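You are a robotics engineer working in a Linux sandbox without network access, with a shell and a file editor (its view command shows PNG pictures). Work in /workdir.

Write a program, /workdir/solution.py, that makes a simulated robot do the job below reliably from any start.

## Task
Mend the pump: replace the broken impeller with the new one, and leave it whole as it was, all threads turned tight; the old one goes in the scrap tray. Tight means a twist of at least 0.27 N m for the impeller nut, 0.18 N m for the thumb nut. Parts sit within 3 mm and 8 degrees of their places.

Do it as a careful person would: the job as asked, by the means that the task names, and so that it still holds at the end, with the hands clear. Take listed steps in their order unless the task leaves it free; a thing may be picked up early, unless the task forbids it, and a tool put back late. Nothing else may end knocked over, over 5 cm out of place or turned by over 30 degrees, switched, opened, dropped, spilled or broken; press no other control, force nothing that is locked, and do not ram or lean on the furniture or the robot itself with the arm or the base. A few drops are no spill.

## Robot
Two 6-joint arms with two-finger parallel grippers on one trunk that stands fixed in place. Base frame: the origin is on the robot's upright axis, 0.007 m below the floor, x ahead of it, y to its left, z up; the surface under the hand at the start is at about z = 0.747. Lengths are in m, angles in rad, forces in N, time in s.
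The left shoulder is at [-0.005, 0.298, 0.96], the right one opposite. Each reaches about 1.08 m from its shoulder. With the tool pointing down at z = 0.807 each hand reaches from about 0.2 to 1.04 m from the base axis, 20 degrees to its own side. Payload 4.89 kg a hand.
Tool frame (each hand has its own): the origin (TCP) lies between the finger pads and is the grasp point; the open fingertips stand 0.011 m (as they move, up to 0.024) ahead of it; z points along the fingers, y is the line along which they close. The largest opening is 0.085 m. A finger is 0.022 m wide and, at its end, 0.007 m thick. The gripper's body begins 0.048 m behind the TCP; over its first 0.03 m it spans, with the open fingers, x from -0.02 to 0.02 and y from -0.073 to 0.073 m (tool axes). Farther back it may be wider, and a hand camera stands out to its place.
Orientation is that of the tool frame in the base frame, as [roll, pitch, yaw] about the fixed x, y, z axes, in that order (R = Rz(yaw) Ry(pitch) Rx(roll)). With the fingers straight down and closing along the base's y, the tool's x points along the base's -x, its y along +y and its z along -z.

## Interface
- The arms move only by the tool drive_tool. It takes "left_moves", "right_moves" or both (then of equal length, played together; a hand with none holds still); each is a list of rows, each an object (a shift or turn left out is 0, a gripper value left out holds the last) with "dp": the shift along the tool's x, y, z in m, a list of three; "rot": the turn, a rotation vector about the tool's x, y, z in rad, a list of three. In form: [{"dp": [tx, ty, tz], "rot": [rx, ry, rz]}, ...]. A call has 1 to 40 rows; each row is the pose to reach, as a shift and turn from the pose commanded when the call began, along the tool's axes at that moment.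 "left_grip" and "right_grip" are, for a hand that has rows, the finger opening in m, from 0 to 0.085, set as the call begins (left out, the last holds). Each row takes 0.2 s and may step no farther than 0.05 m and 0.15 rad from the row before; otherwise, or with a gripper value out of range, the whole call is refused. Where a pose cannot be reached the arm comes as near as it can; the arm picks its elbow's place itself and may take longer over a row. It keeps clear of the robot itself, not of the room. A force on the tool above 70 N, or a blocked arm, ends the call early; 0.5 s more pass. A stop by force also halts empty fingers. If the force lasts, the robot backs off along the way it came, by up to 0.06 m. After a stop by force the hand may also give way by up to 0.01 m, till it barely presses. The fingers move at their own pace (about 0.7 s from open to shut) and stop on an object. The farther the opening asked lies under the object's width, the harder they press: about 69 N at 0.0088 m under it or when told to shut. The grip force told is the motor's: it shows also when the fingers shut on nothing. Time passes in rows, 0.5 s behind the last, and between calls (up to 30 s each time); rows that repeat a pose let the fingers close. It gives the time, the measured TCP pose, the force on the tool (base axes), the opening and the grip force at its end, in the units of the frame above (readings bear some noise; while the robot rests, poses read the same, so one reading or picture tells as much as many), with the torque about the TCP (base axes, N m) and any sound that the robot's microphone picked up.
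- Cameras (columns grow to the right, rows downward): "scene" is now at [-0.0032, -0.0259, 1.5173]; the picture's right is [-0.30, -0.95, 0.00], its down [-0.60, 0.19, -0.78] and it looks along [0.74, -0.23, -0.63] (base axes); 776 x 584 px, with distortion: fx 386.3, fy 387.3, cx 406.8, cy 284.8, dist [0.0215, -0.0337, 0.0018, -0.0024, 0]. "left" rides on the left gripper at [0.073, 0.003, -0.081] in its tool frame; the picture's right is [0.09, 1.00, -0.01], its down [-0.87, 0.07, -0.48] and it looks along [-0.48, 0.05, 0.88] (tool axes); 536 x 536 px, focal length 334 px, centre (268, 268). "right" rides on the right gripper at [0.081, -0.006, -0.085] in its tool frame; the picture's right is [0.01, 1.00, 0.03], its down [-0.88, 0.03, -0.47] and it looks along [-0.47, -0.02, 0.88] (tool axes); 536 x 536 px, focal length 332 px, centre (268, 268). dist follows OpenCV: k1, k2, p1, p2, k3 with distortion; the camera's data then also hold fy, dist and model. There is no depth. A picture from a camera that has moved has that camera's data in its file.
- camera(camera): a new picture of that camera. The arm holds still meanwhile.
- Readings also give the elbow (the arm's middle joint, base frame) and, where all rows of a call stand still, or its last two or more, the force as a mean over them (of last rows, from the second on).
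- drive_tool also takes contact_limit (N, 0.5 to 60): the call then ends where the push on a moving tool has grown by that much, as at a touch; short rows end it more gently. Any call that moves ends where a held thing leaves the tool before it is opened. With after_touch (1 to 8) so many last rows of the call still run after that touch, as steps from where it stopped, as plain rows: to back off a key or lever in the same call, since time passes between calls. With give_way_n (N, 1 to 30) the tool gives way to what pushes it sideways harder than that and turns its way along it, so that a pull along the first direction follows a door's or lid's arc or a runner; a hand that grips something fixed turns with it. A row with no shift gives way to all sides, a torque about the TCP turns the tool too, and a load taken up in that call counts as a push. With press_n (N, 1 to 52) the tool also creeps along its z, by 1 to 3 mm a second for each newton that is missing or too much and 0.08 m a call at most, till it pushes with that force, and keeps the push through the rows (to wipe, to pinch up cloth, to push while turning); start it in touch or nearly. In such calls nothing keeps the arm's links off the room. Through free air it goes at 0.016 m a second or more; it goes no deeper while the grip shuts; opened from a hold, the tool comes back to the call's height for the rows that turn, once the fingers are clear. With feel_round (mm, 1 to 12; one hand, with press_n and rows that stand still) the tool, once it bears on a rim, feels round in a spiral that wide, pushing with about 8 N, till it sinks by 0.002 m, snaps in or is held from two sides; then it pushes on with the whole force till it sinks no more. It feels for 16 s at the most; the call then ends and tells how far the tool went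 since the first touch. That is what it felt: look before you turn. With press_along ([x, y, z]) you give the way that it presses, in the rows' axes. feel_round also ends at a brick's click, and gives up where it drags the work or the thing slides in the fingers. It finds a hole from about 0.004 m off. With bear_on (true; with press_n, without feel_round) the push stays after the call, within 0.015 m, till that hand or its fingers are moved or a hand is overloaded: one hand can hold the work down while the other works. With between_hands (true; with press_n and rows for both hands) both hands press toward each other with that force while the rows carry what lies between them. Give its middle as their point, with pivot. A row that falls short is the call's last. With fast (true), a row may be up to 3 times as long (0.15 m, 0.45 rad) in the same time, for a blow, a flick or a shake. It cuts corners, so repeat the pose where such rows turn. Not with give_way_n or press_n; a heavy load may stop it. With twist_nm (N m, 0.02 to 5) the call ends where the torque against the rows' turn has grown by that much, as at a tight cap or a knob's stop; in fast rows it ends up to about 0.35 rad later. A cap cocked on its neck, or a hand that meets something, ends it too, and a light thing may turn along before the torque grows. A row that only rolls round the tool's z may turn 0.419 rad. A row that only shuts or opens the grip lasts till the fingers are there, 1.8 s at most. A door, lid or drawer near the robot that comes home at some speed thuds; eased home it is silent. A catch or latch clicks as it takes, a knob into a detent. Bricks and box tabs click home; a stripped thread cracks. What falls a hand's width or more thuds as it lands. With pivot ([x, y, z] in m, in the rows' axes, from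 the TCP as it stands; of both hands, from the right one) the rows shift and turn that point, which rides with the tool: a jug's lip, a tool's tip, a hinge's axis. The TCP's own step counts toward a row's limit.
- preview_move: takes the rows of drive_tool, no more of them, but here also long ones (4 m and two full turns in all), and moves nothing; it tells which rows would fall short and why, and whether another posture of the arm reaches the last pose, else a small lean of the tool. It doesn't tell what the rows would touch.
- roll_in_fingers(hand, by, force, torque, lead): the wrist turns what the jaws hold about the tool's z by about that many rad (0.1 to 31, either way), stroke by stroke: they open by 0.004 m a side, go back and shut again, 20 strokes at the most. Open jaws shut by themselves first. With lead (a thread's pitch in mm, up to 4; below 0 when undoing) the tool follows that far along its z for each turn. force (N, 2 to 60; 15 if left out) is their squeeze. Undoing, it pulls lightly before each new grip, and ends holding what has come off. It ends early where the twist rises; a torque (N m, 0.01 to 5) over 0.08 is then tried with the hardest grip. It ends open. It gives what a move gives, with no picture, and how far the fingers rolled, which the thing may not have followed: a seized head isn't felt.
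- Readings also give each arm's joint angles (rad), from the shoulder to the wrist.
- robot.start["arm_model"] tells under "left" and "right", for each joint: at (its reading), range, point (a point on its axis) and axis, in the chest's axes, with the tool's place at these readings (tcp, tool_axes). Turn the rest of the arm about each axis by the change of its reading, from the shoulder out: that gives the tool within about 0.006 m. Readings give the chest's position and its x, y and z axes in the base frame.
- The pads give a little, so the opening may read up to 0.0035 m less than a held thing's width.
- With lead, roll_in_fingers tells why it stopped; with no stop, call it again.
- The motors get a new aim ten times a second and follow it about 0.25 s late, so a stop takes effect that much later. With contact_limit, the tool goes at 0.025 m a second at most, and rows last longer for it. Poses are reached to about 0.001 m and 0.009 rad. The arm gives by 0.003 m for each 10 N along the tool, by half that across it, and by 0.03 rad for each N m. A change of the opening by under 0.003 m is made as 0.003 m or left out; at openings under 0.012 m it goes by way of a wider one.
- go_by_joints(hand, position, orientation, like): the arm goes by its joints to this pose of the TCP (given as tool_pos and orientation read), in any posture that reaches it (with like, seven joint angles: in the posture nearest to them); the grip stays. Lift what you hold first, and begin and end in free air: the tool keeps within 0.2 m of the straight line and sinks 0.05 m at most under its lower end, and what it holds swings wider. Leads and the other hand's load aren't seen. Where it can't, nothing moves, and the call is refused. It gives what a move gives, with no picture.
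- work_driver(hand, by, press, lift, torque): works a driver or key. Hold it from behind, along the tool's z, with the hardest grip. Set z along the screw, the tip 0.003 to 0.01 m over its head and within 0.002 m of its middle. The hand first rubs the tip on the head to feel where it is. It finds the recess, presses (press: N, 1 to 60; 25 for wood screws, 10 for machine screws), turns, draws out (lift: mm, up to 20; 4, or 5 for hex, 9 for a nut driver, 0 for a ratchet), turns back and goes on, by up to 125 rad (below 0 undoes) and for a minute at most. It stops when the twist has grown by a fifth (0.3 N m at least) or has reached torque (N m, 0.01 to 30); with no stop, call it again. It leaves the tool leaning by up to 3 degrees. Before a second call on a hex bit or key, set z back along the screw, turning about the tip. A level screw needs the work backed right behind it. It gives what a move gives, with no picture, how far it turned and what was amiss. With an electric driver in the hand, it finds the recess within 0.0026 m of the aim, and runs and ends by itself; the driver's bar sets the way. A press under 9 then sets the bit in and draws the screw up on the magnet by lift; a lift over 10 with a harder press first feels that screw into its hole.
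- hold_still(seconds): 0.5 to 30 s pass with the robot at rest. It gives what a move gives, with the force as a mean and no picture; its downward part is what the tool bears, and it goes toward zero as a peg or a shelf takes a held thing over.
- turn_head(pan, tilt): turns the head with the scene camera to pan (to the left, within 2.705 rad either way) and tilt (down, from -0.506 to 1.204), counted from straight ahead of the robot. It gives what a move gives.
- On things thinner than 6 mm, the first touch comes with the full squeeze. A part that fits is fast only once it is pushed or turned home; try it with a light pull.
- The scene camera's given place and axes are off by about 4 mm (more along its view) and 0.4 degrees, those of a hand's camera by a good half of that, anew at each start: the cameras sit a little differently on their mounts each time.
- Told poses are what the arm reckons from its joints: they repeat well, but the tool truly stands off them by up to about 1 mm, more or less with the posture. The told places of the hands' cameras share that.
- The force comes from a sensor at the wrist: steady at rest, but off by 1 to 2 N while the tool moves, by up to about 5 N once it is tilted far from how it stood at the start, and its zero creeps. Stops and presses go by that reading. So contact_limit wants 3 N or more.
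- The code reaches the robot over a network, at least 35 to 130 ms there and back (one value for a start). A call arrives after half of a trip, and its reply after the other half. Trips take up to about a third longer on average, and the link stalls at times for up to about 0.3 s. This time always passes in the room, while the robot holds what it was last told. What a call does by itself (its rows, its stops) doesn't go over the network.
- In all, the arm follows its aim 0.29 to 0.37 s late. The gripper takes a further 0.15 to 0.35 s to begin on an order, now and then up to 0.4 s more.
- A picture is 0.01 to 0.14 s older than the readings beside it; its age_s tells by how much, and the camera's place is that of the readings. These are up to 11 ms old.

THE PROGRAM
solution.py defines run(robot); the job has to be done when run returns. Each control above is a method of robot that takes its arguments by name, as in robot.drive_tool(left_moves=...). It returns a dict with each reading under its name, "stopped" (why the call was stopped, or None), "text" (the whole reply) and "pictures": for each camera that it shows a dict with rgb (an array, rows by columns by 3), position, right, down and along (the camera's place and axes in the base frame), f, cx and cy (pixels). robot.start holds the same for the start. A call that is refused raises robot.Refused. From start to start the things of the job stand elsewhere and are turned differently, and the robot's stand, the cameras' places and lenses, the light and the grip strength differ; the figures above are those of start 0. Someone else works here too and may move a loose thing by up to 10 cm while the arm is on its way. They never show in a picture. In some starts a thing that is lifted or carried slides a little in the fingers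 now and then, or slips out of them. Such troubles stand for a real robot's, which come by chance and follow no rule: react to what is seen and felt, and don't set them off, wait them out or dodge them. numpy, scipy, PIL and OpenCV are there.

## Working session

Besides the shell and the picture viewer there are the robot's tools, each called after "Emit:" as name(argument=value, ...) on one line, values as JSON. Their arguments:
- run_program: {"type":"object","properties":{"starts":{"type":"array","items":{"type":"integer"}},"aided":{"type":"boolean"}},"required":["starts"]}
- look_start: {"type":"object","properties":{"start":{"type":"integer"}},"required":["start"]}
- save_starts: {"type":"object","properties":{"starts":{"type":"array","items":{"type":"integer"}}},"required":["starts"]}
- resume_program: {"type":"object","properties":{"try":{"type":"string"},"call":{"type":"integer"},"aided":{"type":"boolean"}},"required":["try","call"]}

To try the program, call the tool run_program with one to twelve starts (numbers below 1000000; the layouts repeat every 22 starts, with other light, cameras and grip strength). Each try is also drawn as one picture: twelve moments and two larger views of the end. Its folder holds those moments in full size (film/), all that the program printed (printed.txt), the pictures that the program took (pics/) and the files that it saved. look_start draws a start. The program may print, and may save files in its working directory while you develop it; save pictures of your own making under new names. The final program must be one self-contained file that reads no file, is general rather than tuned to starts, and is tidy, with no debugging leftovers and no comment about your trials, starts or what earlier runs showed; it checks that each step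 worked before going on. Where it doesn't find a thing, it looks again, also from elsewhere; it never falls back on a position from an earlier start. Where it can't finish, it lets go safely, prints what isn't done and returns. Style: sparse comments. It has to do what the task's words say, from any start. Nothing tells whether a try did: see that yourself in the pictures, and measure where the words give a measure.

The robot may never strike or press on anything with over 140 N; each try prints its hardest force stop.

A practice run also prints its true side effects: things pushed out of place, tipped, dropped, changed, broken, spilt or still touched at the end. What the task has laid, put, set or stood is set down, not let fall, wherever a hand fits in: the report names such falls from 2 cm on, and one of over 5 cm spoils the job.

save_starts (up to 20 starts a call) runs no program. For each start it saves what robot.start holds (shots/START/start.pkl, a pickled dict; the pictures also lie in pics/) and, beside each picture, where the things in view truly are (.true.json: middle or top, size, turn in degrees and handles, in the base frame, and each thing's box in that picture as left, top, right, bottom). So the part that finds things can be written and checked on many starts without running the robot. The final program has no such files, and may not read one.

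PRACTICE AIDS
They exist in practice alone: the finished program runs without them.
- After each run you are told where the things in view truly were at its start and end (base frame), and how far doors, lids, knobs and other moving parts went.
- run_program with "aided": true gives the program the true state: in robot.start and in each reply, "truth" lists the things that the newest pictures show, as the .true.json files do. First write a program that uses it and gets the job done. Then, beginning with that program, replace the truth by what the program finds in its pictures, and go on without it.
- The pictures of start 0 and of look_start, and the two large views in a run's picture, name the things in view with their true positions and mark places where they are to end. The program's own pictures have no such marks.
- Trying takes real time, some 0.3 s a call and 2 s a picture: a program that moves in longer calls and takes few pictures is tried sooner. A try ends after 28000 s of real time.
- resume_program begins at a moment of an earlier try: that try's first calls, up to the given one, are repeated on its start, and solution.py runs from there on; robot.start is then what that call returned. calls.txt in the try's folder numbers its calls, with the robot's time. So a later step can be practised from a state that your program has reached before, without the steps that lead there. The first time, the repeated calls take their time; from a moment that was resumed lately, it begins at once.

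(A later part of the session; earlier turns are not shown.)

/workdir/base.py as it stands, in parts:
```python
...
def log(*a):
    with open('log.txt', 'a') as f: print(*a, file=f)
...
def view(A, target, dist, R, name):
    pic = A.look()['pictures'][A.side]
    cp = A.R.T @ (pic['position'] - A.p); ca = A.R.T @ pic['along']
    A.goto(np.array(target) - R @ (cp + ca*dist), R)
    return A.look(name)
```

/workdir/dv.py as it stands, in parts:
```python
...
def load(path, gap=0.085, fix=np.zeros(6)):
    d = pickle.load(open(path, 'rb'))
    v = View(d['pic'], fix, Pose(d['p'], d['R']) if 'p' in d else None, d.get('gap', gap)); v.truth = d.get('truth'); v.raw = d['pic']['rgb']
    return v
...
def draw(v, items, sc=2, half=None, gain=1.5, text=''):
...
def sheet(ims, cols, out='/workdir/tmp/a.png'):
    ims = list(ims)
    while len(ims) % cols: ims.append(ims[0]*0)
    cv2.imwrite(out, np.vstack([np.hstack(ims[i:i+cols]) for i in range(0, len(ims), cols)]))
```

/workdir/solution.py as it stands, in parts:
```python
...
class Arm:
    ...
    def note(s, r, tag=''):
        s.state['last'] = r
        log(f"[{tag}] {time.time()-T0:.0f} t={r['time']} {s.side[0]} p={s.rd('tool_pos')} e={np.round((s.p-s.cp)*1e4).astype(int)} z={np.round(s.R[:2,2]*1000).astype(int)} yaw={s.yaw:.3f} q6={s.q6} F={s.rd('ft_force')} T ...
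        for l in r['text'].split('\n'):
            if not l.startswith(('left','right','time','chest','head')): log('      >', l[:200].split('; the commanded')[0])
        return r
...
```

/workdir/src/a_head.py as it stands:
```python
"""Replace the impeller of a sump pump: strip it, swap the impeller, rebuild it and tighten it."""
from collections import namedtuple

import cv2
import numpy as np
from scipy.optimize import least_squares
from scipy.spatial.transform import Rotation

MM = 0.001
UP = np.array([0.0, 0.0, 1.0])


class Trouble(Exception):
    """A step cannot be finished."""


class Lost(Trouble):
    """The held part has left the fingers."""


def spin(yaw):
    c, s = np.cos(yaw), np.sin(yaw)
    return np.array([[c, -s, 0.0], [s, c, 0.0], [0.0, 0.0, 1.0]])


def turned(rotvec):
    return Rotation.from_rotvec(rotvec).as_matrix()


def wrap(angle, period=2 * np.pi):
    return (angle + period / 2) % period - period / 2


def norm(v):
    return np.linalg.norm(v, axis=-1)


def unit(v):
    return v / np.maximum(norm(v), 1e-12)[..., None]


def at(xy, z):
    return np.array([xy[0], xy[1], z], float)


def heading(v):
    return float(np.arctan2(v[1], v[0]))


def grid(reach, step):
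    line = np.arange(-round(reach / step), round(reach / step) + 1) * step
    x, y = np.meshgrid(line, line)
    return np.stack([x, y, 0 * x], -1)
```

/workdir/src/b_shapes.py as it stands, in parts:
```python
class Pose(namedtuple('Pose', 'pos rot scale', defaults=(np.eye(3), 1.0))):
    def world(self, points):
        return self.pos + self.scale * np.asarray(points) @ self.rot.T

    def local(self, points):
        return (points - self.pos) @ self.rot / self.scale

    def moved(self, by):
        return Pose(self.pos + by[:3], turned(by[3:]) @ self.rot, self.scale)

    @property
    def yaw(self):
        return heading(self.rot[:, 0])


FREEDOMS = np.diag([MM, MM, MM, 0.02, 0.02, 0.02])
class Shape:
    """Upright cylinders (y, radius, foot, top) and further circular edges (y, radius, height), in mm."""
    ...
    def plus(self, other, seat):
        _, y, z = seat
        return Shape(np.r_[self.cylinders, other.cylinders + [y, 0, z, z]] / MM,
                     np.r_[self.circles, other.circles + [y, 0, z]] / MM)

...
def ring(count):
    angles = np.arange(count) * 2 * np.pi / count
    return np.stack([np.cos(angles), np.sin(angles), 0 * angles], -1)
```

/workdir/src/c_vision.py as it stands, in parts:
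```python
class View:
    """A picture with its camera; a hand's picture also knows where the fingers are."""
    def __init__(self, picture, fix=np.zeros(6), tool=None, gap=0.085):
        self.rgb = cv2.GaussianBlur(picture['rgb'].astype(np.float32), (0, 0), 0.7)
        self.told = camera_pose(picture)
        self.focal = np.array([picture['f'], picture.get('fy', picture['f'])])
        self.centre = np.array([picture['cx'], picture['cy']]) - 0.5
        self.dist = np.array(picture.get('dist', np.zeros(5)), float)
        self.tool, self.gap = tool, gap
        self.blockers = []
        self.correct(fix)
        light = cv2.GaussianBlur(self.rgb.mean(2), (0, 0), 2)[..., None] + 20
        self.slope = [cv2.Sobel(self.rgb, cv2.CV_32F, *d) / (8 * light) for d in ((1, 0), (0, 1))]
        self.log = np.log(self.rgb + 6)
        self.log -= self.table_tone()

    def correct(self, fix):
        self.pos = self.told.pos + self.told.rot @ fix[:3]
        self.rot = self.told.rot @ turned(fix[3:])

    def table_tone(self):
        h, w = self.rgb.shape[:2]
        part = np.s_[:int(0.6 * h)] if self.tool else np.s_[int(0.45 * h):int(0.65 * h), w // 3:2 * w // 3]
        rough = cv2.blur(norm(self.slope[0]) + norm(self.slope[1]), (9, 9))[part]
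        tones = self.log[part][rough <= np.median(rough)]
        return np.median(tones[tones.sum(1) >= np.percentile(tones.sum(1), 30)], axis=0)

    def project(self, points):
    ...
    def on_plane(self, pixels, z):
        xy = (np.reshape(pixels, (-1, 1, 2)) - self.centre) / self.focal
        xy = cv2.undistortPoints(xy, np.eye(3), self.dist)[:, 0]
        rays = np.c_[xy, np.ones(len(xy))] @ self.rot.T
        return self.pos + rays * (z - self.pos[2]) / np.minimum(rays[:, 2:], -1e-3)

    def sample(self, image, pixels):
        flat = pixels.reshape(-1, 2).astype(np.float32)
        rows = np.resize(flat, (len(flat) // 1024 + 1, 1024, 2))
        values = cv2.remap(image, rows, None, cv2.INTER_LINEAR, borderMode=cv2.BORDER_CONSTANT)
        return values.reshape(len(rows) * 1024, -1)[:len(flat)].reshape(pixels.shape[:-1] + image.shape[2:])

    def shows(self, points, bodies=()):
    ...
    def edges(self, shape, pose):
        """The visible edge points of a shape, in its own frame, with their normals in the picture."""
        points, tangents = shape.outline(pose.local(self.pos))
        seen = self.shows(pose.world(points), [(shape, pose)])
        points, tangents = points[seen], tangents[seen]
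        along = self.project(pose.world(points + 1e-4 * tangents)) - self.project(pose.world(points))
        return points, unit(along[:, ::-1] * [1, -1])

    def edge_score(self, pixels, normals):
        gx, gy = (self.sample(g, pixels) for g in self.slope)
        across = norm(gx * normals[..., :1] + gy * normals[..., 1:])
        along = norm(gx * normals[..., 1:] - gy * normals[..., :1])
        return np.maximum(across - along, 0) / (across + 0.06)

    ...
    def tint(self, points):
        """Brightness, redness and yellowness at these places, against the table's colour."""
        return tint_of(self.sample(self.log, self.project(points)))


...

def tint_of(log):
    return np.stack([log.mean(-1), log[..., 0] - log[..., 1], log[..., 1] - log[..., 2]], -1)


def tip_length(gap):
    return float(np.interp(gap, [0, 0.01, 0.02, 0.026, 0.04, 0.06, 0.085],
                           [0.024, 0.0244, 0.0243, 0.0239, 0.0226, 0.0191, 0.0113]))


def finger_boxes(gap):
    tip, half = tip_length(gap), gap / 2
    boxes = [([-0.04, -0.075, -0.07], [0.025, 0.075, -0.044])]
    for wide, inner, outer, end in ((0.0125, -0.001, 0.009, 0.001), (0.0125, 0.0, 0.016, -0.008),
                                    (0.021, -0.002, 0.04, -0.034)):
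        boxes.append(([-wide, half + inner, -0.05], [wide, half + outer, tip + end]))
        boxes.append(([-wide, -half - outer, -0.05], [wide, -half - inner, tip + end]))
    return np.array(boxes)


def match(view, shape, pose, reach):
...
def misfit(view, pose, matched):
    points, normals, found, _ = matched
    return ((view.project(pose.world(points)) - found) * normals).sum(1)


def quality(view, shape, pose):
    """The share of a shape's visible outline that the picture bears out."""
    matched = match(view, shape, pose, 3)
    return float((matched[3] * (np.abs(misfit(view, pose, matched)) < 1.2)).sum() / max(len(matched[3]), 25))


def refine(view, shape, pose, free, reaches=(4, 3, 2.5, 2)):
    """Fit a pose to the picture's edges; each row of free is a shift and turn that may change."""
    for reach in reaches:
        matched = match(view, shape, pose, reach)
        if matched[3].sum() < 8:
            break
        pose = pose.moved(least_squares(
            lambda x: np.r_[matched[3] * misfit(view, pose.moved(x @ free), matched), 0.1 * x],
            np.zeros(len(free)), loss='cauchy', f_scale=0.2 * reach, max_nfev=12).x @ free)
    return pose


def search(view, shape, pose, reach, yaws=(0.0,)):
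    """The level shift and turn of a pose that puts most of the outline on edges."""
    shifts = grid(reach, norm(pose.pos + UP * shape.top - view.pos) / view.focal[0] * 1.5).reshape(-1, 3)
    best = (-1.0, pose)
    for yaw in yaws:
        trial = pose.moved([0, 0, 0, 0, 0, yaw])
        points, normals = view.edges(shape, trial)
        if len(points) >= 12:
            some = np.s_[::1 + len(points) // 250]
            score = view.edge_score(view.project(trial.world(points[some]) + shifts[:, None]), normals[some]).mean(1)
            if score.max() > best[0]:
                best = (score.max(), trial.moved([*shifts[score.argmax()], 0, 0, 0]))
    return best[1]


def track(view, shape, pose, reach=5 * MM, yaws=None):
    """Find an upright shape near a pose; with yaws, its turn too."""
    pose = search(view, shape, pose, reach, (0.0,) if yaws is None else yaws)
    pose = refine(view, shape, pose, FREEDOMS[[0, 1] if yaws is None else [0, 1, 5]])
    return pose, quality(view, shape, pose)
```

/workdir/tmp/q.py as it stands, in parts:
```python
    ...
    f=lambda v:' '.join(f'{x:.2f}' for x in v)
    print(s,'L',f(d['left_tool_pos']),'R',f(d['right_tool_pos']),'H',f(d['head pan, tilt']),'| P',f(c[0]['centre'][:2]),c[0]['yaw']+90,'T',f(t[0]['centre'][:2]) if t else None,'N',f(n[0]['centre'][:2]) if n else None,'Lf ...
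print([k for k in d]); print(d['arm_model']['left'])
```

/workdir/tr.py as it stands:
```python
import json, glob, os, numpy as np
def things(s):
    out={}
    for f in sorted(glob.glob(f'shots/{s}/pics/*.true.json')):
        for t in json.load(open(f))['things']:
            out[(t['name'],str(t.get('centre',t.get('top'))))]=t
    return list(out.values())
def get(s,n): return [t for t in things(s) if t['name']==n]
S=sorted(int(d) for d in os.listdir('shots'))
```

```bash
cd /workdir && cat > src/d_parts.py <<'E'


class Kind(namedtuple('Kind', 'name shape blob colour grip depth pitch torque', defaults=(0, 0, 0, 0))):
    """colour: ranges of brightness, redness, yellowness and roughness; grip: the width of what the fingers take;
    depth: how far the fingertips go below the top."""

    def likeness(self, tint):
        low, high = np.array(self.colour, float).T[:, :tint.shape[-1]]
        inside = np.minimum((tint - low) / (0.5 * abs(low) + 0.03), (high - tint) / (0.5 * abs(high) + 0.03))
        return np.clip(inside + 0.5, 0, 1).prod(-1)


STUD = 62.5
ANY = (-9, 9)
BODY = Shape([(0, 56.5, 101.9, 111), (0, 38.4, 112, 116.2), (0, 10.9, 116.2, 122.3), (0, 3.8, 122.3, 159),
              (STUD, 2.85, 111.3, 148.3), (-STUD, 2.85, 111.3, 148.3)], [(0, 47.35, 112)])
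WHEEL = Shape([(0, 28.3, 0, 2.3), (0, 9.9, 2.3, 22)], [(0, 4.4, 22)])
LID = Shape([(0, 46.3, 0, 23.6), (0, 21, 31.2, 53.4), (STUD, 9.9, 0, 26.3), (-STUD, 9.9, 0, 26.3)],
            [(0, 17.05, 53.4), (STUD, 5.05, 26.3), (-STUD, 5.05, 26.3)])
THUMB = Kind('thumb nut', Shape([(0, 8.1, 0, 5.5), (0, 12.2, 5.5, 18)], [(0, 3.2, 18)]), 0.013,
             [ANY, (0.48, 9), (-0.5, 0.9), ANY], 0.0255, 0.009, 1.0 * MM, 0.30)
BRASS = Kind('impeller nut', Shape([(0, 12.25, 0, 12)], [(0, 4.2, 12)]), 0.013,
             [ANY, (0.13, 0.75), (0.42, 9), ANY], 0.025, 0.009, 1.25 * MM, 0.42)
WASHER = Kind('washer', Shape([(0, 12.7, 0, 3.1)], [(0, 4.9, 3.1)]), 0.013,
              [ANY, (0.01, 0.34), (-0.3, 0.3), (0.03, 9)], 0.0255, 0.005)
OLD = Kind('broken impeller', WHEEL, 0.028, [(-9, -0.45), (0.2, 0.8), (0.14, 0.8), ANY], 0.02, 0.008)
NEW = Kind('new impeller', WHEEL, 0.028, [(-1.7, 9), (0.01, 0.28), (-0.25, 0.25), (0.03, 9)], 0.02, 0.008)
COVER = Kind('cover', LID, 0.048, [(-9, -0.65), (0.02, 0.32), (-0.25, 0.22), ANY], 0.042, 0.016)
TRAY = Kind('scrap tray', None, 0.055, [ANY, (0.0, 0.75), (0.48, 9), ANY])


def blurred(image, sigma):
    return cv2.GaussianBlur(image.astype(np.float32), (0, 0), sigma, borderType=cv2.BORDER_CONSTANT)


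class Plan:
    """A picture laid onto a level plane, with its colours taken against the bare table nearby."""

    def __init__(self, view, z):
        reach, self.step = (0.3, 2 * MM) if view.tool else (0.75, 3 * MM)
        self.cells = view.on_plane(view.centre, z)[0] + grid(reach, self.step)
        self.seen = view.shows(self.cells)
        tint = self.tint = view.tint(self.cells)
        for limits in ([0.8, 0.2, 0.2, 0.06], [0.6, 0.1, 0.12, 0.03]):
            self.bare = self.seen & (np.abs(self.tint) < limits).all(-1)
            wide = 0.04 / self.step
            self.tint = tint - blurred(tint * self.bare[..., None], wide) / (blurred(self.bare, wide)[..., None] + 0.01)

    def spots(self, kind, count=8):
        """Likely places of a kind of thing, as (score, place), the best first."""
        like = kind.likeness(self.tint) * self.seen
        size = kind.blob / self.step
        around = blurred(self.bare, 2 * size + 0.01 / self.step) / (blurred(self.seen, 2 * size + 0.01 / self.step) + 0.01)
        score = (blurred(like, 0.6 * size) - 1.2 * blurred(like, 1.8 * size)) * (around + 0.1)
        peaks = (score == cv2.dilate(score, np.ones((2 * int(size) + 1,) * 2))) & (score > 0.02)
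        return sorted(zip(score[peaks], self.cells[peaks]), key=lambda spot: -spot[0])[:count]
E
python3 - <<'E'
import re
p='/workdir/src/c_vision.py'; s=open(p).read()
s=s.replace('''        self.log = np.log(self.rgb + 6)
        self.log -= self.table_tone()
''','''        r, g, b = np.moveaxis(np.log(self.rgb + 6), -1, 0)
        rough = cv2.GaussianBlur(np.hypot(norm(self.slope[0]), norm(self.slope[1])), (0, 0), 2.5 if tool else 1)
        self.tones = np.dstack([(r + g + b) / 3, r - g, g - b, rough])
        self.tones -= self.table_tone()
''')
s=s.replace('''        rough = cv2.blur(norm(self.slope[0]) + norm(self.slope[1]), (9, 9))[part]
        tones = self.log[part][rough <= np.median(rough)]
        return np.median(tones[tones.sum(1) >= np.percentile(tones.sum(1), 30)], axis=0)
''','''        tones = self.tones[part].reshape(-1, 4)
        tones = tones[tones[:, 3] <= np.median(tones[:, 3])]
        return np.median(tones[tones[:, 0] >= np.median(tones[:, 0])], axis=0)
''')
s=s.replace('''        """Brightness, redness and yellowness at these places, against the table's colour."""
        return tint_of(self.sample(self.log, self.project(points)))
''','''        """Brightness, redness, yellowness and roughness at these places, against the table's."""
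        return self.sample(self.tones, self.project(points))
''')
s=s.replace('''def tint_of(log):
    return np.stack([log.mean(-1), log[..., 0] - log[..., 1], log[..., 1] - log[..., 2]], -1)


''','')
open(p,'w').write(s)
E
cat > tmp/q3.py <<'E'
import sys; sys.path.insert(0,'/workdir')
from dv import *
from tr import *
np.set_printoptions(precision=2,suppress=True,linewidth=200)
def rank(sp,c,tol=.03):
    d=[norm(p[:2]-np.array(c[:2])) for _,p in sp]
    i=int(np.argmin(d)) if d else 0
    if not d or d[i]>tol: return 'MISS'
    o=[s for k,(s,_) in enumerate(sp) if k!=i]
    return f'{i}:{sp[i][0]:.2f}/{max(o+[0]):.2f} {d[i]*1000:2.0f}'
for s in S:
    d=pickle.load(open(f'shots/{s}/start.pkl','rb')); v=View(d['pictures']['scene'])
    n=get(s,'new impeller')[0]; zt=.74
    P=Plan(v,zt+.01); P2=Plan(v,zt+.145)
    t=get(s,'scrap') or get(s%22,'scrap')
    sp=P2.spots(THUMB); tr=P.spots(TRAY)
    print(s,'new',rank(P.spots(NEW),n['centre']),'| tray',rank(tr,t[0]['top']) if t else '-', [f'{a:.2f}' for a,_ in tr[:2]],'| th',[rank(sp,n['centre']) for n in get(s,'thumb nut')],[f'{a:.2f}' for a,_ in sp[2:4]])
E
time python3 tmp/q3.py
```

```text
0 new 0:0.57/0.27  5 | tray 0:0.38/0.03  6 ['0.38', '0.03'] | th ['0:0.30/0.21 13', '1:0.21/0.30 11'] ['0.10', '0.07']
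1 new 0:0.56/0.27 18 | tray 0:0.46/0.06  7 ['0.46', '0.06'] | th ['0:0.32/0.17  3', '1:0.17/0.32  3'] ['0.09', '0.03']
2 new 0:0.54/0.35  8 | tray 0:0.46/0.05  4 ['0.46', '0.05'] | th ['0:0.32/0.20  3', '1:0.20/0.32  3'] ['0.07']
3 new 0:0.45/0.26 11 | tray 0:0.49/0.18 12 ['0.49', '0.18'] | th ['0:0.29/0.20  2', '1:0.20/0.29  4'] ['0.05', '0.04']
4 new 0:0.55/0.24  0 | tray 0:0.46/0.03 17 ['0.46', '0.03'] | th ['0:0.27/0.26  2', '1:0.26/0.27  2'] ['0.10', '0.02']
5 new 0:0.58/0.25  7 | tray 0:0.41/0.04  3 ['0.41', '0.04'] | th ['0:0.32/0.25  1', '1:0.25/0.32  4'] ['0.14', '0.12']
6 new 0:0.53/0.30  9 | tray 0:0.44/0.03 13 ['0.44', '0.03'] | th ['0:0.28/0.13 10', '1:0.13/0.28  9'] ['0.07', '0.02']
7 new 0:0.54/0.30 26 | tray 0:0.47/0.03  7 ['0.47', '0.03'] | th ['0:0.31/0.15 12', '1:0.15/0.31 12'] ['0.11', '0.11']
8 new 0:0.56/0.27  8 | tray 0:0.50/0.00  4 ['0.50'] | th ['0:0.34/0.24  2', '1:0.24/0.34  3'] ['0.04']
9 new 0:0.57/0.27  7 | tray 0:0.48/0.05  1 ['0.48', '0.05'] | th ['0:0.31/0.20  5', '1:0.20/0.31  5'] ['0.10', '0.04']
10 new 0:0.40/0.27 17 | tray 0:0.44/0.04  9 ['0.44', '0.04'] | th ['0:0.29/0.27 10', '1:0.27/0.29 12'] ['0.09', '0.04']
11 new 0:0.56/0.32 15 | tray 0:0.44/0.03  5 ['0.44', '0.03'] | th ['0:0.29/0.18  2', '1:0.18/0.29  5'] ['0.04', '0.04']
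12 new 0:0.46/0.26 16 | tray 0:0.50/0.16 16 ['0.50', '0.16'] | th ['0:0.34/0.30  9', '1:0.30/0.34  4'] ['0.07', '0.04']
13 new 0:0.54/0.24  9 | tray 0:0.49/0.09 29 ['0.49', '0.09'] | th ['MISS', '1:0.17/0.26 27'] ['0.07', '0.06']
14 new 0:0.40/0.34 19 | tray 0:0.50/0.00  3 ['0.50'] | th ['0:0.30/0.22  5', '1:0.22/0.30  5'] ['0.02', '0.02']
15 new 0:0.58/0.25  8 | tray 0:0.49/0.06  3 ['0.49', '0.06'] | th ['0:0.32/0.23  9', '1:0.23/0.32  9'] ['0.05', '0.04']
16 new 0:0.57/0.33  1 | tray 0:0.48/0.00 14 ['0.48'] | th ['0:0.28/0.18  9', '1:0.18/0.28  7'] []
17 new 0:0.53/0.23  4 | tray 0:0.51/0.10 23 ['0.51', '0.10'] | th ['0:0.33/0.23 14', '1:0.23/0.33 11'] ['0.15', '0.09']
18 new 0:0.55/0.35 11 | tray 0:0.49/0.05  9 ['0.49', '0.05'] | th ['0:0.28/0.17  5', '1:0.17/0.28  5'] []
19 new 0:0.48/0.26  7 | tray MISS ['0.49', '0.08'] | th ['0:0.29/0.22 23', '1:0.22/0.29 25'] ['0.11', '0.06']
20 new 0:0.51/0.22 19 | tray 0:0.38/0.14  3 ['0.38', '0.14'] | th ['0:0.29/0.18  7', '1:0.18/0.29  4'] ['0.08', '0.07']
21 new 0:0.56/0.29  2 | tray 0:0.45/0.20  9 ['0.45', '0.20'] | th ['0:0.30/0.14 13', '1:0.14/0.30 11'] ['0.06', '0.05']
22 new 0:0.56/0.25  5 | tray 0:0.42/0.04  9 ['0.42', '0.04'] | th ['0:0.30/0.23 19', '1:0.23/0.30 18'] ['0.09', '0.08']
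23 new 0:0.57/0.23 12 | tray 0:0.46/0.07  3 ['0.46', '0.07'] | th ['0:0.31/0.16  9', '1:0.16/0.31  6'] ['0.10', '0.06']
24 new 0:0.43/0.25 19 | tray 0:0.46/0.03  7 ['0.46', '0.03'] | th ['0:0.30/0.20  8', '1:0.20/0.30  9'] ['0.10', '0.05']
35 new 0:0.54/0.23 14 | tray 0:0.48/0.16 21 ['0.48', '0.16'] | th ['MISS', '1:0.17/0.28 27'] ['0.06', '0.04']
42 new 0:0.50/0.31 13 | tray 0:0.41/0.16 10 ['0.41', '0.16'] | th ['0:0.28/0.16 14', '1:0.16/0.28  7'] ['0.07', '0.05']
43 new 0:0.55/0.18 20 | tray 0:0.47/0.13  7 ['0.47', '0.13'] | th ['0:0.27/0.13  2', '1:0.13/0.27  4'] ['0.07', '0.06']
44 new 0:0.56/0.25  4 | tray 0:0.28/0.06 24 ['0.28', '0.06'] | th ['0:0.31/0.22 24', '1:0.22/0.31 21'] ['0.07', '0.07']
45 new 0:0.57/0.26 12 | tray 0:0.45/0.00  3 ['0.45'] | th ['0:0.30/0.15  6', '1:0.15/0.30  5'] ['0.06', '0.03']
100 new 0:0.43/0.29 25 | tray 0:0.49/0.00  6 ['0.49'] | th ['0:0.30/0.27  8', '1:0.27/0.30 12'] ['0.08', '0.04']
101 new 0:0.51/0.25 12 | tray 0:0.40/0.00 16 ['0.40'] | th ['0:0.28/0.18 16', '1:0.18/0.28 14'] ['0.03', '0.02']
102 new 0:0.40/0.27 16 | tray 0:0.49/0.10 10 ['0.49', '0.10'] | th ['0:0.29/0.20  1', '1:0.20/0.29  4'] []
103 new 0:0.57/0.25  5 | tray 0:0.50/0.07  7 ['0.50', '0.07'] | th ['0:0.30/0.24  5', '1:0.24/0.30  8'] ['0.09', '0.03']
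104 new 0:0.58/0.23  8 | tray 0:0.48/0.00  9 ['0.48'] | th ['0:0.31/0.19 10', '1:0.19/0.31  8'] ['0.07', '0.06']
105 new 0:0.53/0.28 10 | tray 0:0.46/0.03 10 ['0.46', '0.03'] | th ['0:0.33/0.23  9', '1:0.23/0.33 10'] ['0.13', '0.02']
106 new 0:0.55/0.27 11 | tray 0:0.49/0.05 11 ['0.49', '0.05'] | th ['0:0.28/0.16  4', '1:0.16/0.28  5'] ['0.02']
107 new 0:0.49/0.36  5 | tray 0:0.49/0.00 26 ['0.49'] | th ['0:0.29/0.23 15', '1:0.23/0.29 16'] ['0.11', '0.10']
108 new 0:0.52/0.26 18 | tray 0:0.47/0.06  9 ['0.47', '0.06'] | th ['0:0.31/0.20  6', '1:0.20/0.31  4'] ['0.07', '0.05']
109 new 0:0.56/0.25 11 | tray 0:0.46/0.14 19 ['0.46', '0.14'] | th ['0:0.27/0.17 17', '1:0.17/0.27 17'] ['0.10', '0.07']
110 new 0:0.56/0.29  8 | tray 0:0.40/0.11 27 ['0.40', '0.11'] | th ['0:0.30/0.23 24', '1:0.23/0.30 21'] ['0.07', '0.05']
111 new 0:0.56/0.20 10 | tray 0:0.42/0.05 11 ['0.42', '0.05'] | th ['0:0.29/0.16  8', '1:0.16/0.29  6'] ['0.10', '0.05']
real	0m20.057s
user	0m19.757s
sys	0m0.413s
```

```bash
cd /workdir && python3 - <<'E'
p='/workdir/src/c_vision.py'; s=open(p).read()
s=s.replace('''    shifts = grid(reach, norm(pose.pos + UP * shape.top - view.pos) / view.focal[0] * 1.5).reshape(-1, 3)
''','''    pixel = norm(pose.pos + UP * shape.top - view.pos) / view.focal[0]
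    shifts = grid(reach, max(1.5 * pixel, reach / 60)).reshape(-1, 3)
''').replace("len(points) // 250]","len(points) // 160]")
s=s.replace("boxes = [([-0.04, -0.075, -0.07], [0.025, 0.075, -0.044])]","boxes = [([-0.04, -0.075, -0.07], [0.022, 0.075, -0.046])]")
open(p,'w').write(s)
p='/workdir/src/b_shapes.py'; s=open(p).read()
s=s.replace('''    @property
    def yaw(self):
        return heading(self.rot[:, 0])
''','''    def carrying(self, inner):
        return Pose(self.world(inner.pos), self.rot @ inner.rot, self.scale * inner.scale)

    def relative(self, other):
        return Pose(self.local(other.pos), self.rot.T @ other.rot, other.scale / self.scale)

    @property
    def yaw(self):
        return heading(np.cross(self.rot[:, 1], UP))
''')
open(p,'w').write(s)
p='/workdir/src/a_head.py'; s=open(p).read()
s=s.replace('''def wrap(''','''def rotvec(rot):
    return Rotation.from_matrix(rot).as_rotvec()


def facing(yaw, lean=0.0):
    """The tool pointing down with its camera at the back, the fingertips swung forward by lean."""
    return spin(yaw) @ turned([0, -lean, 0]) @ np.diag([-1.0, 1.0, -1.0])


def wrap(''').replace('''def turned(rotvec):
    return Rotation.from_rotvec(rotvec)''','''def turned(vector):
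    return Rotation.from_rotvec(vector)''').replace("from collections import namedtuple\n","from collections import namedtuple\nfrom itertools import combinations\n")
open(p,'w').write(s)
E
cat >> src/d_parts.py <<'E'


def pumps_seen(view, table):
    """Poses of whatever shows as two red nuts with a dark cover between them, the likeliest first."""
    found = []
    for (one, a), (other, b) in combinations(Plan(view, table + 0.146).spots(THUMB), 2):
        middle, line = (a + b) / 2, (a - b) * np.sign(a[1] - b[1] + 1e-9)
        if 0.095 < norm(line) < 0.15 and np.median(view.tint(middle + 0.025 * ring(12))[:, 0]) < -0.5:
            found.append((min(one, other), Pose(at(middle, table), spin(heading(line) - np.pi / 2), 0.96)))
    return [pose for _, pose in sorted(found, key=lambda pair: -pair[0])]


def fit_jointly(views, shape, guesses, model, count):
    """Fit one pose to several pictures; model(x) gives the pose and further residuals."""
    x = np.zeros(count)
    for reach in (3, 3, 2.5, 2):
        matches = [match(view, shape, guess, reach) for view, guess in zip(views, guesses)]

        def residuals(x):
            pose, priors = model(x)
            return np.concatenate([m[3] * misfit(view, pose, m) for view, m in zip(views, matches)] + [priors])

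        x = least_squares(residuals, x, loss='soft_l1', f_scale=0.15 * reach, max_nfev=25).x
        guesses = [model(x)[0]] * len(views)
    return x


def calibrate(views, shape, pose, guesses):
    """The error of a hand camera's mounting and the pose of a shape of known size, from pictures all round it."""
    units = np.repeat([MM, 0.002], 3)

    def model(x):
        for view in views:
            view.correct(x[:6] * units)
        return pose.moved(x[6:] @ FREEDOMS[[0, 1, 5]]), 0.5 * x[:6]

    x = fit_jointly(views, shape, guesses, model, 9)
    return x[:6] * units, model(x)[0]
E
cat > tmp/q4.py <<'E'
import sys,time; sys.path.insert(0,'/workdir')
from dv import *
from tr import *
np.set_printoptions(precision=1,suppress=True,linewidth=200)
P6=BODY.plus(LID,[0,0,.112]).plus(THUMB.shape,[0,STUD*MM,.1383]).plus(THUMB.shape,[0,-STUD*MM,.1383])
for s in S:
    d=pickle.load(open(f'shots/{s}/start.pkl','rb')); c=get(s,'intake cover')[0]
    ps=pumps_seen(View(d['pictures']['scene']),.74)
    print(s,len(ps),(ps[0].pos[:2]-c['centre'][:2])*1000,round(np.degrees(ps[0].yaw)-c['yaw']-90),end=' | ')
print()
ims=[]
for s in (0,2,3,4,9,13,15,17,19,21):
    t0=time.time()
    V=[load(f) for f in sorted(glob.glob(f'runs/013_start{s}/v_cal?.pkl'))]
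    c=get(s,'intake cover')[0]; zt=get(s,'new impeller')[0]['foot_top_z'][0]
    ps=[pumps_seen(v,zt) for v in V]
    pose=[p for p in ps if p][0][0]._replace(scale=(c['foot_top_z'][1]-zt)/.1654)
    T=[track(v,P6,pose,.012,np.radians([-3,0,3])) for v in V]
    fix,p=calibrate(V,P6,pose,[t[0] for t in T])
    print(s,[len(p) for p in ps],(pose.pos[:2]-c['centre'][:2])*1000,f's={pose.scale:.3f}',[round(t[1],2) for t in T],'fix',fix*1000,(p.pos[:2]-c['centre'][:2])*1000,round(np.degrees(p.yaw)-c['yaw']-90,1),[round(quality(v,P6,p),2) for v in V],np.array([norm(track(v,P6,p,.003,[0])[0].pos-p.pos)*1000 for v in V]),f'{time.time()-t0:.1f}s')
    ims.append(draw(V[0],[(P6,p)],1.2,200))
sheet(ims[:8],4)
E
python3 tmp/q4.py
```

```text
0 1 [ 9.8 -4.3] -1 | 1 1 [-3.4 -0.3] 0 | 2 1 [ 0.9 -1.7] -1 | 3 1 [-2.9  0.8] -2 | 4 1 [-0.5 -1.7] 0 | 5 1 [-2. -1.] -2 | 6 1 [ 4.8 -6.8] -2 | 7 1 [-12.7  -0.7] 0 | 8 1 [-3.7 -0.9] 0 | 9 1 [-4.4  3.2] 0 | 10 1 [ 9.1 -3.4] 1 | 11 1 [-4.  -1.8] 0 | 12 2 [4.4 3. ] -2 | 13 1 [26.7  4.6] -2 | 14 2 [-5.8  0.8] -1 | 15 2 [-9.1 -6.1] -2 | 16 1 [ 6.8 -1.3] -2 | 17 1 [11.1  1.4] -1 | 18 1 [-3.2 -4.6] -1 | 19 1 [22.3  4.6] 0 | 20 1 [ 0.5 -0.9] -1 | 21 1 [11.4  0.1] -1 | 22 1 [ 13.3 -11.3] -1 | 23 3 [ 5.2 -4.9] -2 | 24 1 [-8.1  5.1] -1 | 35 1 [26.7 -9.8] -2 | 42 1 [8.8 3. ] -3 | 43 1 [-2.9  2.3] -1 | 44 1 [20.7 -3.6] -1 | 45 1 [ 3.5 -0.9] -2 | 100 1 [-10.4   1.4] -2 | 101 1 [ 7.5 -9.3] -3 | 102 1 [ 1.4 -0.1] 1 | 103 2 [-6.7 -3.9] -2 | 104 2 [ 7.2 -3.5] -2 | 105 1 [ 4.5 -7.5] -1 | 106 1 [-4.2  3.2] -1 | 107 1 [13.4  4.2] 0 | 108 1 [3.  3.2] 0 | 109 1 [14.1  9.4] 1 | 110 1 [ 15.8 -13.8] -2 | 111 2 [5.8 2.8] -2 | 
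0 [1, 1, 1, 1] [-2.3  2.6] s=0.998 [0.49, 0.53, 0.55, 0.57] fix [ 1.1  0.7 -4.4 -0.1  2.3  0.2] [-0.  -0.1] 0.3 [0.7, 0.7, 0.73, 0.79] [0.1 0.2 0.1 0.2] 1.8s
2 [1, 1, 1, 1] [-2.5 -2.6] s=0.979 [0.69, 0.69, 0.61, 0.63] fix [ -0.8  -5.5  -0.2   2.    5.9 -28.3] [ 6.1 -3.9] 1.0 [0.76, 0.75, 0.78, 0.78] [0.1 0.1 0.1 0.2] 1.8s
3 [1, 1, 1, 1] [1.1 0.3] s=0.955 [0.6, 0.62, 0.55, 0.63] fix [ 1.3 -0.3 -2.  -6.8 -3.6 -0.7] [ 0.1 -0.7] 0.2 [0.76, 0.74, 0.75, 0.77] [0.1 0.2 0.2 0.2] 1.7s
4 [1, 1, 1, 1] [ 0.9 -0.5] s=0.925 [0.76, 0.79, 0.76, 0.81] fix [ 0.2 -2.2 -1.  -2.3 -3.9 -0.7] [-0.2  0.1] -0.1 [0.76, 0.78, 0.77, 0.81] [0.1 0.2 0.2 0.1] 1.6s
9 [1, 1, 1, 1] [-0.3  0.8] s=0.943 [0.63, 0.59, 0.66, 0.61] fix [-0.3 -1.   1.5 -3.4  3.2  0.4] [-0.4 -0.3] 0.2 [0.71, 0.71, 0.73, 0.7] [0.2 0.1 0.  0.1] 2.0s
13 [1, 1, 1, 1] [-3.9  0.4] s=1.004 [0.74, 0.7, 0.73, 0.76] fix [-0.8  0.4  0.1  0.2  1.2  0.6] [-0.5  0.5] -0.5 [0.7, 0.71, 0.72, 0.77] [0.1 0.3 0.1 0.1] 1.9s
15 [1, 1, 1, 1] [ 2.3 -0.3] s=0.925 [0.74, 0.73, 0.71, 0.73] fix [-3.4  1.3 -0.5  0.1 -1.5 -4.4] [-0.7  4. ] -0.1 [0.76, 0.77, 0.75, 0.77] [0.1 0.2 0.3 0.1] 2.0s
17 [1, 1, 1, 1] [ 2.1 -0.6] s=0.961 [0.77, 0.8, 0.77, 0.82] fix [ 0.2  0.9 -0.1 -2.7 -0.8 -0.4] [-0.  -0.5] -0.4 [0.74, 0.79, 0.76, 0.81] [0.  0.1 0.  0.1] 1.9s
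19 [1, 1, 1, 1] [ 0.8 -3.4] s=0.961 [0.68, 0.69, 0.7, 0.67] fix [  0.2  -0.3   2.  -13.    0.6  -0.1] [-1.5 -2.1] -0.4 [0.7, 0.7, 0.71, 0.7] [0.1 0.1 0.1 0.1] 1.7s
21 [1, 1, 1, 1] [-2.4 -0.4] s=0.998 [0.47, 0.53, 0.53, 0.54] fix [ 0.2 -0.1  2.2 29.9 -5.5  0. ] [ 7.5 -1.5] -2.2 [0.64, 0.64, 0.66, 0.67] [0.2 0.2 0.1 0.1] 1.7s
```

View /workdir/tmp/a.png

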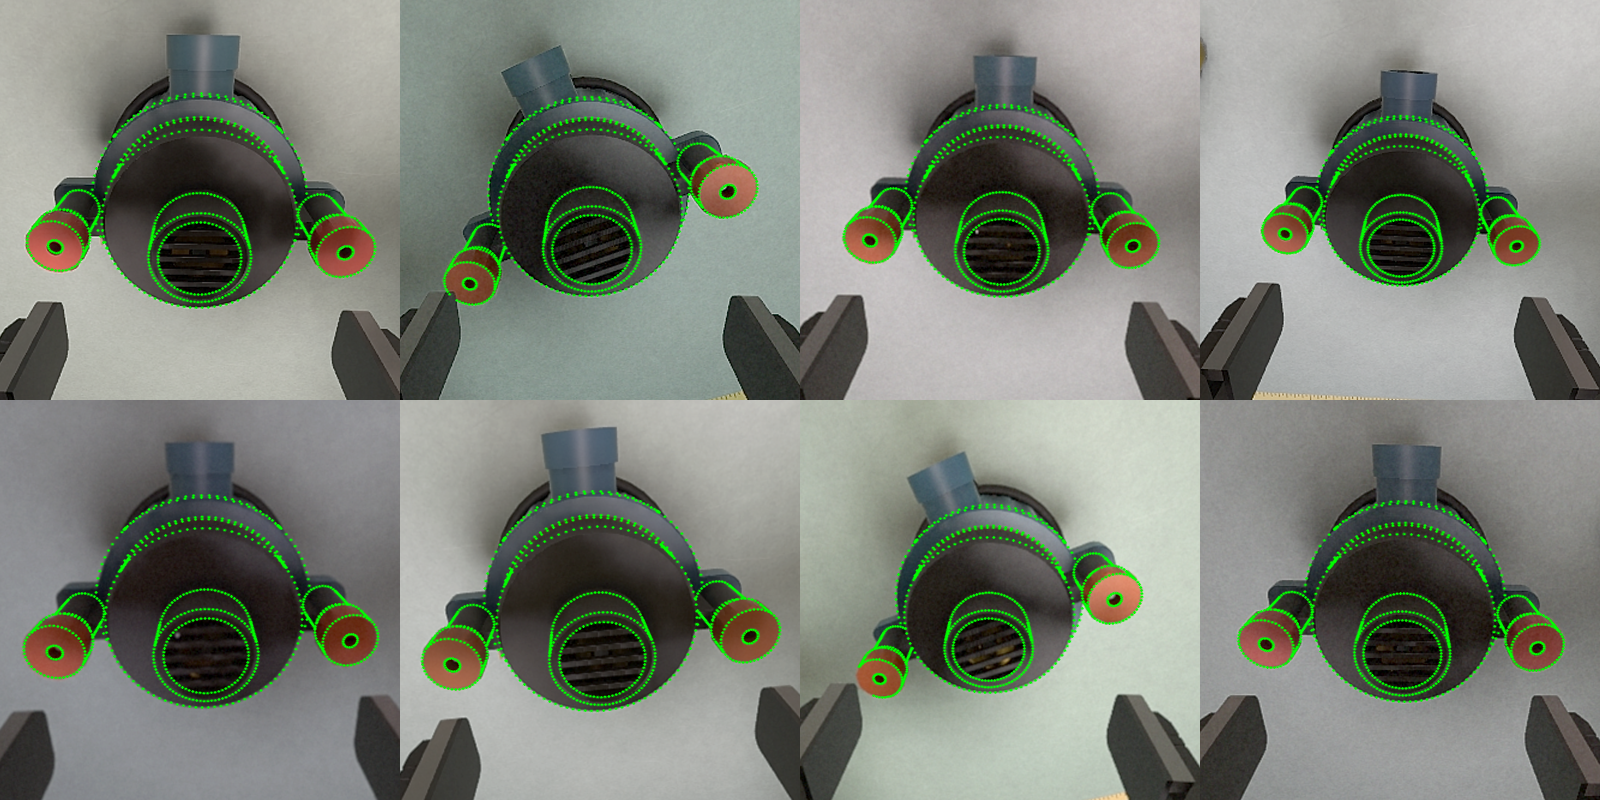

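```bash
cd /workdir && cat > src/e_hand.py <<'E'


ROLL_LIMIT = 2.9


class Hand:
    """One arm. Rows count from the commanded pose, which is kept here as aim."""

    def __init__(self, robot, side, readings):
        self.robot, self.side, self.readings = robot, side, readings
        model = readings['arm_model'][side]
        self.shoulder = np.add(readings['chest position'], model['point'][0])
        self.aim = self.pose
        self.sense = np.sign(self.aim.rot[:, 2] @ model['axis'][-1])
        self.fix = np.zeros(6)
        self.load = self.held = None
        self.parked = False

    def read(self, name):
        return np.array(self.readings[f'{self.side}_{name}'], float)

    @property
    def pose(self):
        return Pose(self.read('tool_pos'), Rotation.from_euler('xyz', self.read('orientation')).as_matrix())

    @property
    def roll(self):
        return self.sense * self.read('joint angles')[-1]

    @property
    def gap(self):
        return float(self.read('finger_gap'))

    @property
    def holding(self):
        return self.read('grasp_force') > 4 and self.gap > 2 * MM

    def strain(self, pos, rot=facing(0)):
        """How far a pose lies beyond the arm's easy reach."""
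        return norm(pos - 0.24 * rot[:, 2] - self.shoulder) - 0.89

    def roll_at(self, pos, rot):
        swing = heading(pos - self.shoulder) - heading(self.aim.pos - self.shoulder)
        return wrap(self.roll + swing - Pose(pos, rot).yaw + self.aim.yaw), swing

    def view(self):
        view = View(self.robot.camera(camera=self.side)['pictures'][self.side], self.fix, self.pose, self.gap)
        if self.load:
            view.blockers = [(self.load.kind.shape, view.tool.carrying(self.held))]
        keep(view, self)  #DBG
        return view

    def rest(self):
        self.readings.update(self.robot.hold_still(seconds=0.5))

    def drive(self, places, turns, grip=None, **options):
        options[f'{self.side}_moves'] = [{'dp': self.aim.local(place).tolist(), 'rot': turn.tolist()}
                                         for place, turn in zip(places, turns)]
        if grip is not None:
            options[f'{self.side}_grip'] = float(np.clip(grip, 0, 0.085))
        self.readings.update(self.robot.drive_tool(**options))
        stopped = self.readings['stopped']
        self.aim = self.pose if stopped or 'press_n' in options else Pose(places[-1], self.aim.rot @ turned(turns[-1]))
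        self.parked = False
        trace(self, options)  #DBG
        if self.load and (stopped or not self.holding):
            self.check_load()
        return stopped

    def check_load(self):
        if not self.holding or 'left the tool' in self.readings['text']:
            self.rest()
            if not self.holding:
                part, self.load = self.load, None
                part.pose, part.dropped = self.pose.carrying(self.held), True
                raise Trouble(f'the {part.kind.name} slipped out of the fingers')

    def resync(self):
        """In free air the measured pose shows where the commanded one has drifted to."""
        error = np.r_[self.pose.pos - self.aim.pos, rotvec(self.pose.rot @ self.aim.rot.T)]
        self.aim = self.aim.moved(error * (0.5 if norm(error[:3]) < 3 * MM and norm(error[3:]) < 0.03 else 1))

    def go(self, pos, rot=None, step=0.04, **options):
        """Move through free air; true if a touch ended it."""
        rot = self.aim.rot if rot is None else rot
        for _ in range(6):
            start = self.aim
            roll, swing = self.roll_at(pos, rot)
            turn = self.roll + swing - roll
            tilt = rotvec(start.rot.T @ spin(-turn) @ rot)
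            count = int(max(norm(pos - start.pos) / step, (abs(turn) + norm(tilt)) / 0.14)) + 1
            shares = np.arange(1, min(count, 40 if abs(turn) < 2.5 else 20) + 1) / count
            stopped = self.drive([start.pos + t * (pos - start.pos) for t in shares],
                                 [rotvec(start.rot.T @ spin(t * turn) @ start.rot @ turned(t * tilt)) for t in shares],
                                 **options)
            if stopped and 'left the tool' not in stopped:
                if 'contact_limit' in options:
                    return True
                raise Trouble(f'the {self.side} arm was stopped')
            if not stopped and shares[-1] == 1:
                self.resync()
                if norm(self.pose.pos - pos) < 0.012 and norm(rotvec(self.pose.rot.T @ rot)) < 0.1:
                    return False
                break
        raise Trouble(f'the {self.side} arm fell short')

    def settle(self, pos, rot):
        for _ in range(3):
            if norm((self.pose.pos - pos)[:2]) > 0.35 * MM:
                self.go(pos, rot)

    def work(self, pos, roll=0.0, step=0.004, pace=0.41, **options):
        """Shift and roll round the tool's axis (clockwise from above), also under load."""
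        count = min(int(max(norm(pos - self.aim.pos) / step, abs(roll) / pace)) + 1, 40)
        shares = np.arange(1, count + 1)[:, None] / count
        return self.drive(self.aim.pos + shares * (pos - self.aim.pos), shares * roll * UP, **options)

    def roll_to(self, roll, pos=None):
        if abs(roll - self.roll) > 0.02 or pos is not None:
            self.work(self.aim.pos if pos is None else pos, roll - self.roll)
            self.resync()

    def grip(self, gap):
        self.work(self.aim.pos, grip=gap)

    def release(self, gap):
        self.load = None
        for _ in range(3):
            self.grip(gap)
            if not self.holding:
                break

    def lower(self, depth, step=1.2 * MM):
        """Go down gently; true if something was met."""
        return self.go(self.aim.pos - depth * UP, step=step, contact_limit=3)

    def park(self):
        if not self.parked:
            rest = self.shoulder + [0.39, 0.18 * np.sign(self.shoulder[1]), 0.09]
            if self.aim.pos[2] < rest[2] - 0.085:
                self.go(at(self.aim.pos, rest[2] - 0.08))
            self.go(rest, facing(0))
            self.parked = True
E
cat > src/f_job.py <<'E'


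PUMP_TOP = 0.1654
HOVER = 0.06
# Balls (x, y, z, radius in the tool frame) that enclose the gripper and its camera.
GRIPPER = np.array([[0, 0.035, -0.02, 0.02], [0, -0.035, -0.02, 0.02], [0, 0.045, -0.055, 0.028],
                    [0, -0.045, -0.055, 0.028], [0, 0, -0.09, 0.042], [0, 0, -0.13, 0.045], [0, 0, -0.18, 0.05],
                    [0.08, 0, -0.095, 0.035]])


class Part:
    def __init__(self, kind, y, z, mounted=True):
        self.kind, self.seat, self.mounted = kind, np.array([0, y, z]) * MM, mounted
        self.peg = np.array([0, y, 148.3 if y else 159]) * MM
        self.pose = None
        self.dropped = False


class Bench:
    """What is known of the table and the things on it, and the ways to look at them."""

    def __init__(self, robot):
        self.robot = robot
        readings = dict(robot.start)
        self.hands = [Hand(robot, side, readings) for side in ('left', 'right')]
        self.head = readings['head pan, tilt']
        self.table = 0.745
        self.hand = self.pump = self.tray = None
        self.thumbs = [Part(THUMB, y, 138.3) for y in (STUD, -STUD)]
        self.cover, self.nut, self.washer = Part(COVER, 0, 112), Part(BRASS, 0, 147.4), Part(WASHER, 0, 144.3)
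        self.old, self.new = Part(OLD, 0, 122.3), Part(NEW, 0, 122.3, mounted=False)
        self.parts = self.thumbs + [self.cover, self.nut, self.washer, self.old, self.new]

    def pump_shape(self, without=None):
        shape = BODY
        for part in self.parts[:3] if self.cover.mounted and without is not self.cover else self.parts:
            if part.mounted and part is not without:
                shape = shape.plus(part.kind.shape, part.seat)
        return shape

    def obstacles(self, without=None):
        """Upright cylinders (x, y, radius, height above the table) round the known things."""
        things = [[*self.pump.world([x, y, 0])[:2], r, h] for x, y, r, h in
                  ((0, 0, 0.064, PUMP_TOP), (0, 0.063, 0.016, 0.158), (0, -0.063, 0.016, 0.158), (0.065, 0, 0.022, 0.11))]
        things += [[*part.pose.pos[:2], part.kind.shape.radius, part.kind.shape.top] for part in self.parts
                   if part.pose and not part.mounted and part is not without]
        if self.tray is not None and without is not self.old:
            things.append([*self.tray[:2], 0.08, 0.028])
        return np.array(things)

    def room(self, tool, part):
        balls, things = tool.world(GRIPPER[:, :3])[:, None], self.obstacles(part)
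        beside = np.maximum(norm(balls[..., :2] - things[:, :2]) - things[:, 2], 0)
        above = np.maximum(balls[..., 2] - self.table - things[:, 3], 0)
        return (np.minimum(np.hypot(beside, above).min(1), balls[:, 0, 2] - self.table) - GRIPPER[:, 3]).min()

    def posture(self, hand, places, part=None):
        """The turn of the tool, as upright as may be, with reach and room at these places; and its cost."""
        def cost(yaw, lean):
            rot = facing(yaw, lean)
            return 0.04 * abs(yaw) + lean + sum(20 * max(hand.strain(place, rot), 0)
                                                + 40 * max(0.008 - self.room(Pose(place, rot), part), 0)
                                                for place in places)

        best = min((cost(yaw, lean), yaw, lean) for yaw in np.arange(-10, 11) * 0.2 for lean in np.arange(7) * 0.1)
        return facing(*best[1:]), best[0]

    def travel(self, hand, pos, rot, grip=None):
        for other in self.hands:
            if other is not hand:
                other.park()
        start = hand.aim
        if norm((pos - start.pos)[:2]) > 0.02 or norm(rotvec(start.rot.T @ rot)) > 0.3:
            near = norm(np.linspace(start.pos, pos, 30)[:, :2] - self.pump.pos[:2]).min() < 0.185
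            hang = max(hand.held.pos[2], 0.024) if hand.load else 0.024
            height = self.table + (PUMP_TOP * self.pump.scale if near else 0.055) + hang + 0.014
            if start.pos[2] < height - 2 * MM:
                hand.go(at(start.pos, height))
            if pos[2] < height - 2 * MM:
                hand.go(at(pos, height), rot, grip=grip)
        hand.go(pos, rot, grip=grip)

    def look_at(self, hand, point, distance=HOVER, part=None, grip=None):
        rot, _ = self.posture(hand, [point + 0.03 * UP], part)
        pos = point - distance * rot[:, 2]
        pos = pos - max(hand.strain(pos, rot) - 0.012, 0) * 1.1 * unit(at(pos - hand.shoulder, 0))
        self.travel(hand, pos, rot, grip)
        return hand.view()

    def scene_views(self):
        """Pictures from the head: as it is, then with the arms out of the way and the head turned."""
        for attempt, pan in enumerate((0, 0, -0.3, 0.3)):
            if attempt:
                for hand in self.hands:
                    hand.park()
                self.robot.turn_head(pan=self.head[0] + pan, tilt=self.head[1])
            view = View(self.robot.camera(camera='scene')['pictures']['scene'])
            keep(view)  #DBG
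            yield view

    def free_spot(self, part, hands):
        """A bare place on the table near the pump that these hands reach."""
        radius = part.kind.shape.radius
        for view in self.scene_views():
            plan = Plan(view, self.table)
            _, patches = cv2.connectedComponents(cv2.erode(plan.bare.astype(np.uint8), None))
            away = norm(plan.cells - self.pump.pos)
            table = patches == np.bincount(patches[away < 0.25], minlength=2)[1:].argmax() + 1
            table = cv2.morphologyEx(table.astype(np.uint8), cv2.MORPH_CLOSE, np.ones((5, 5)))
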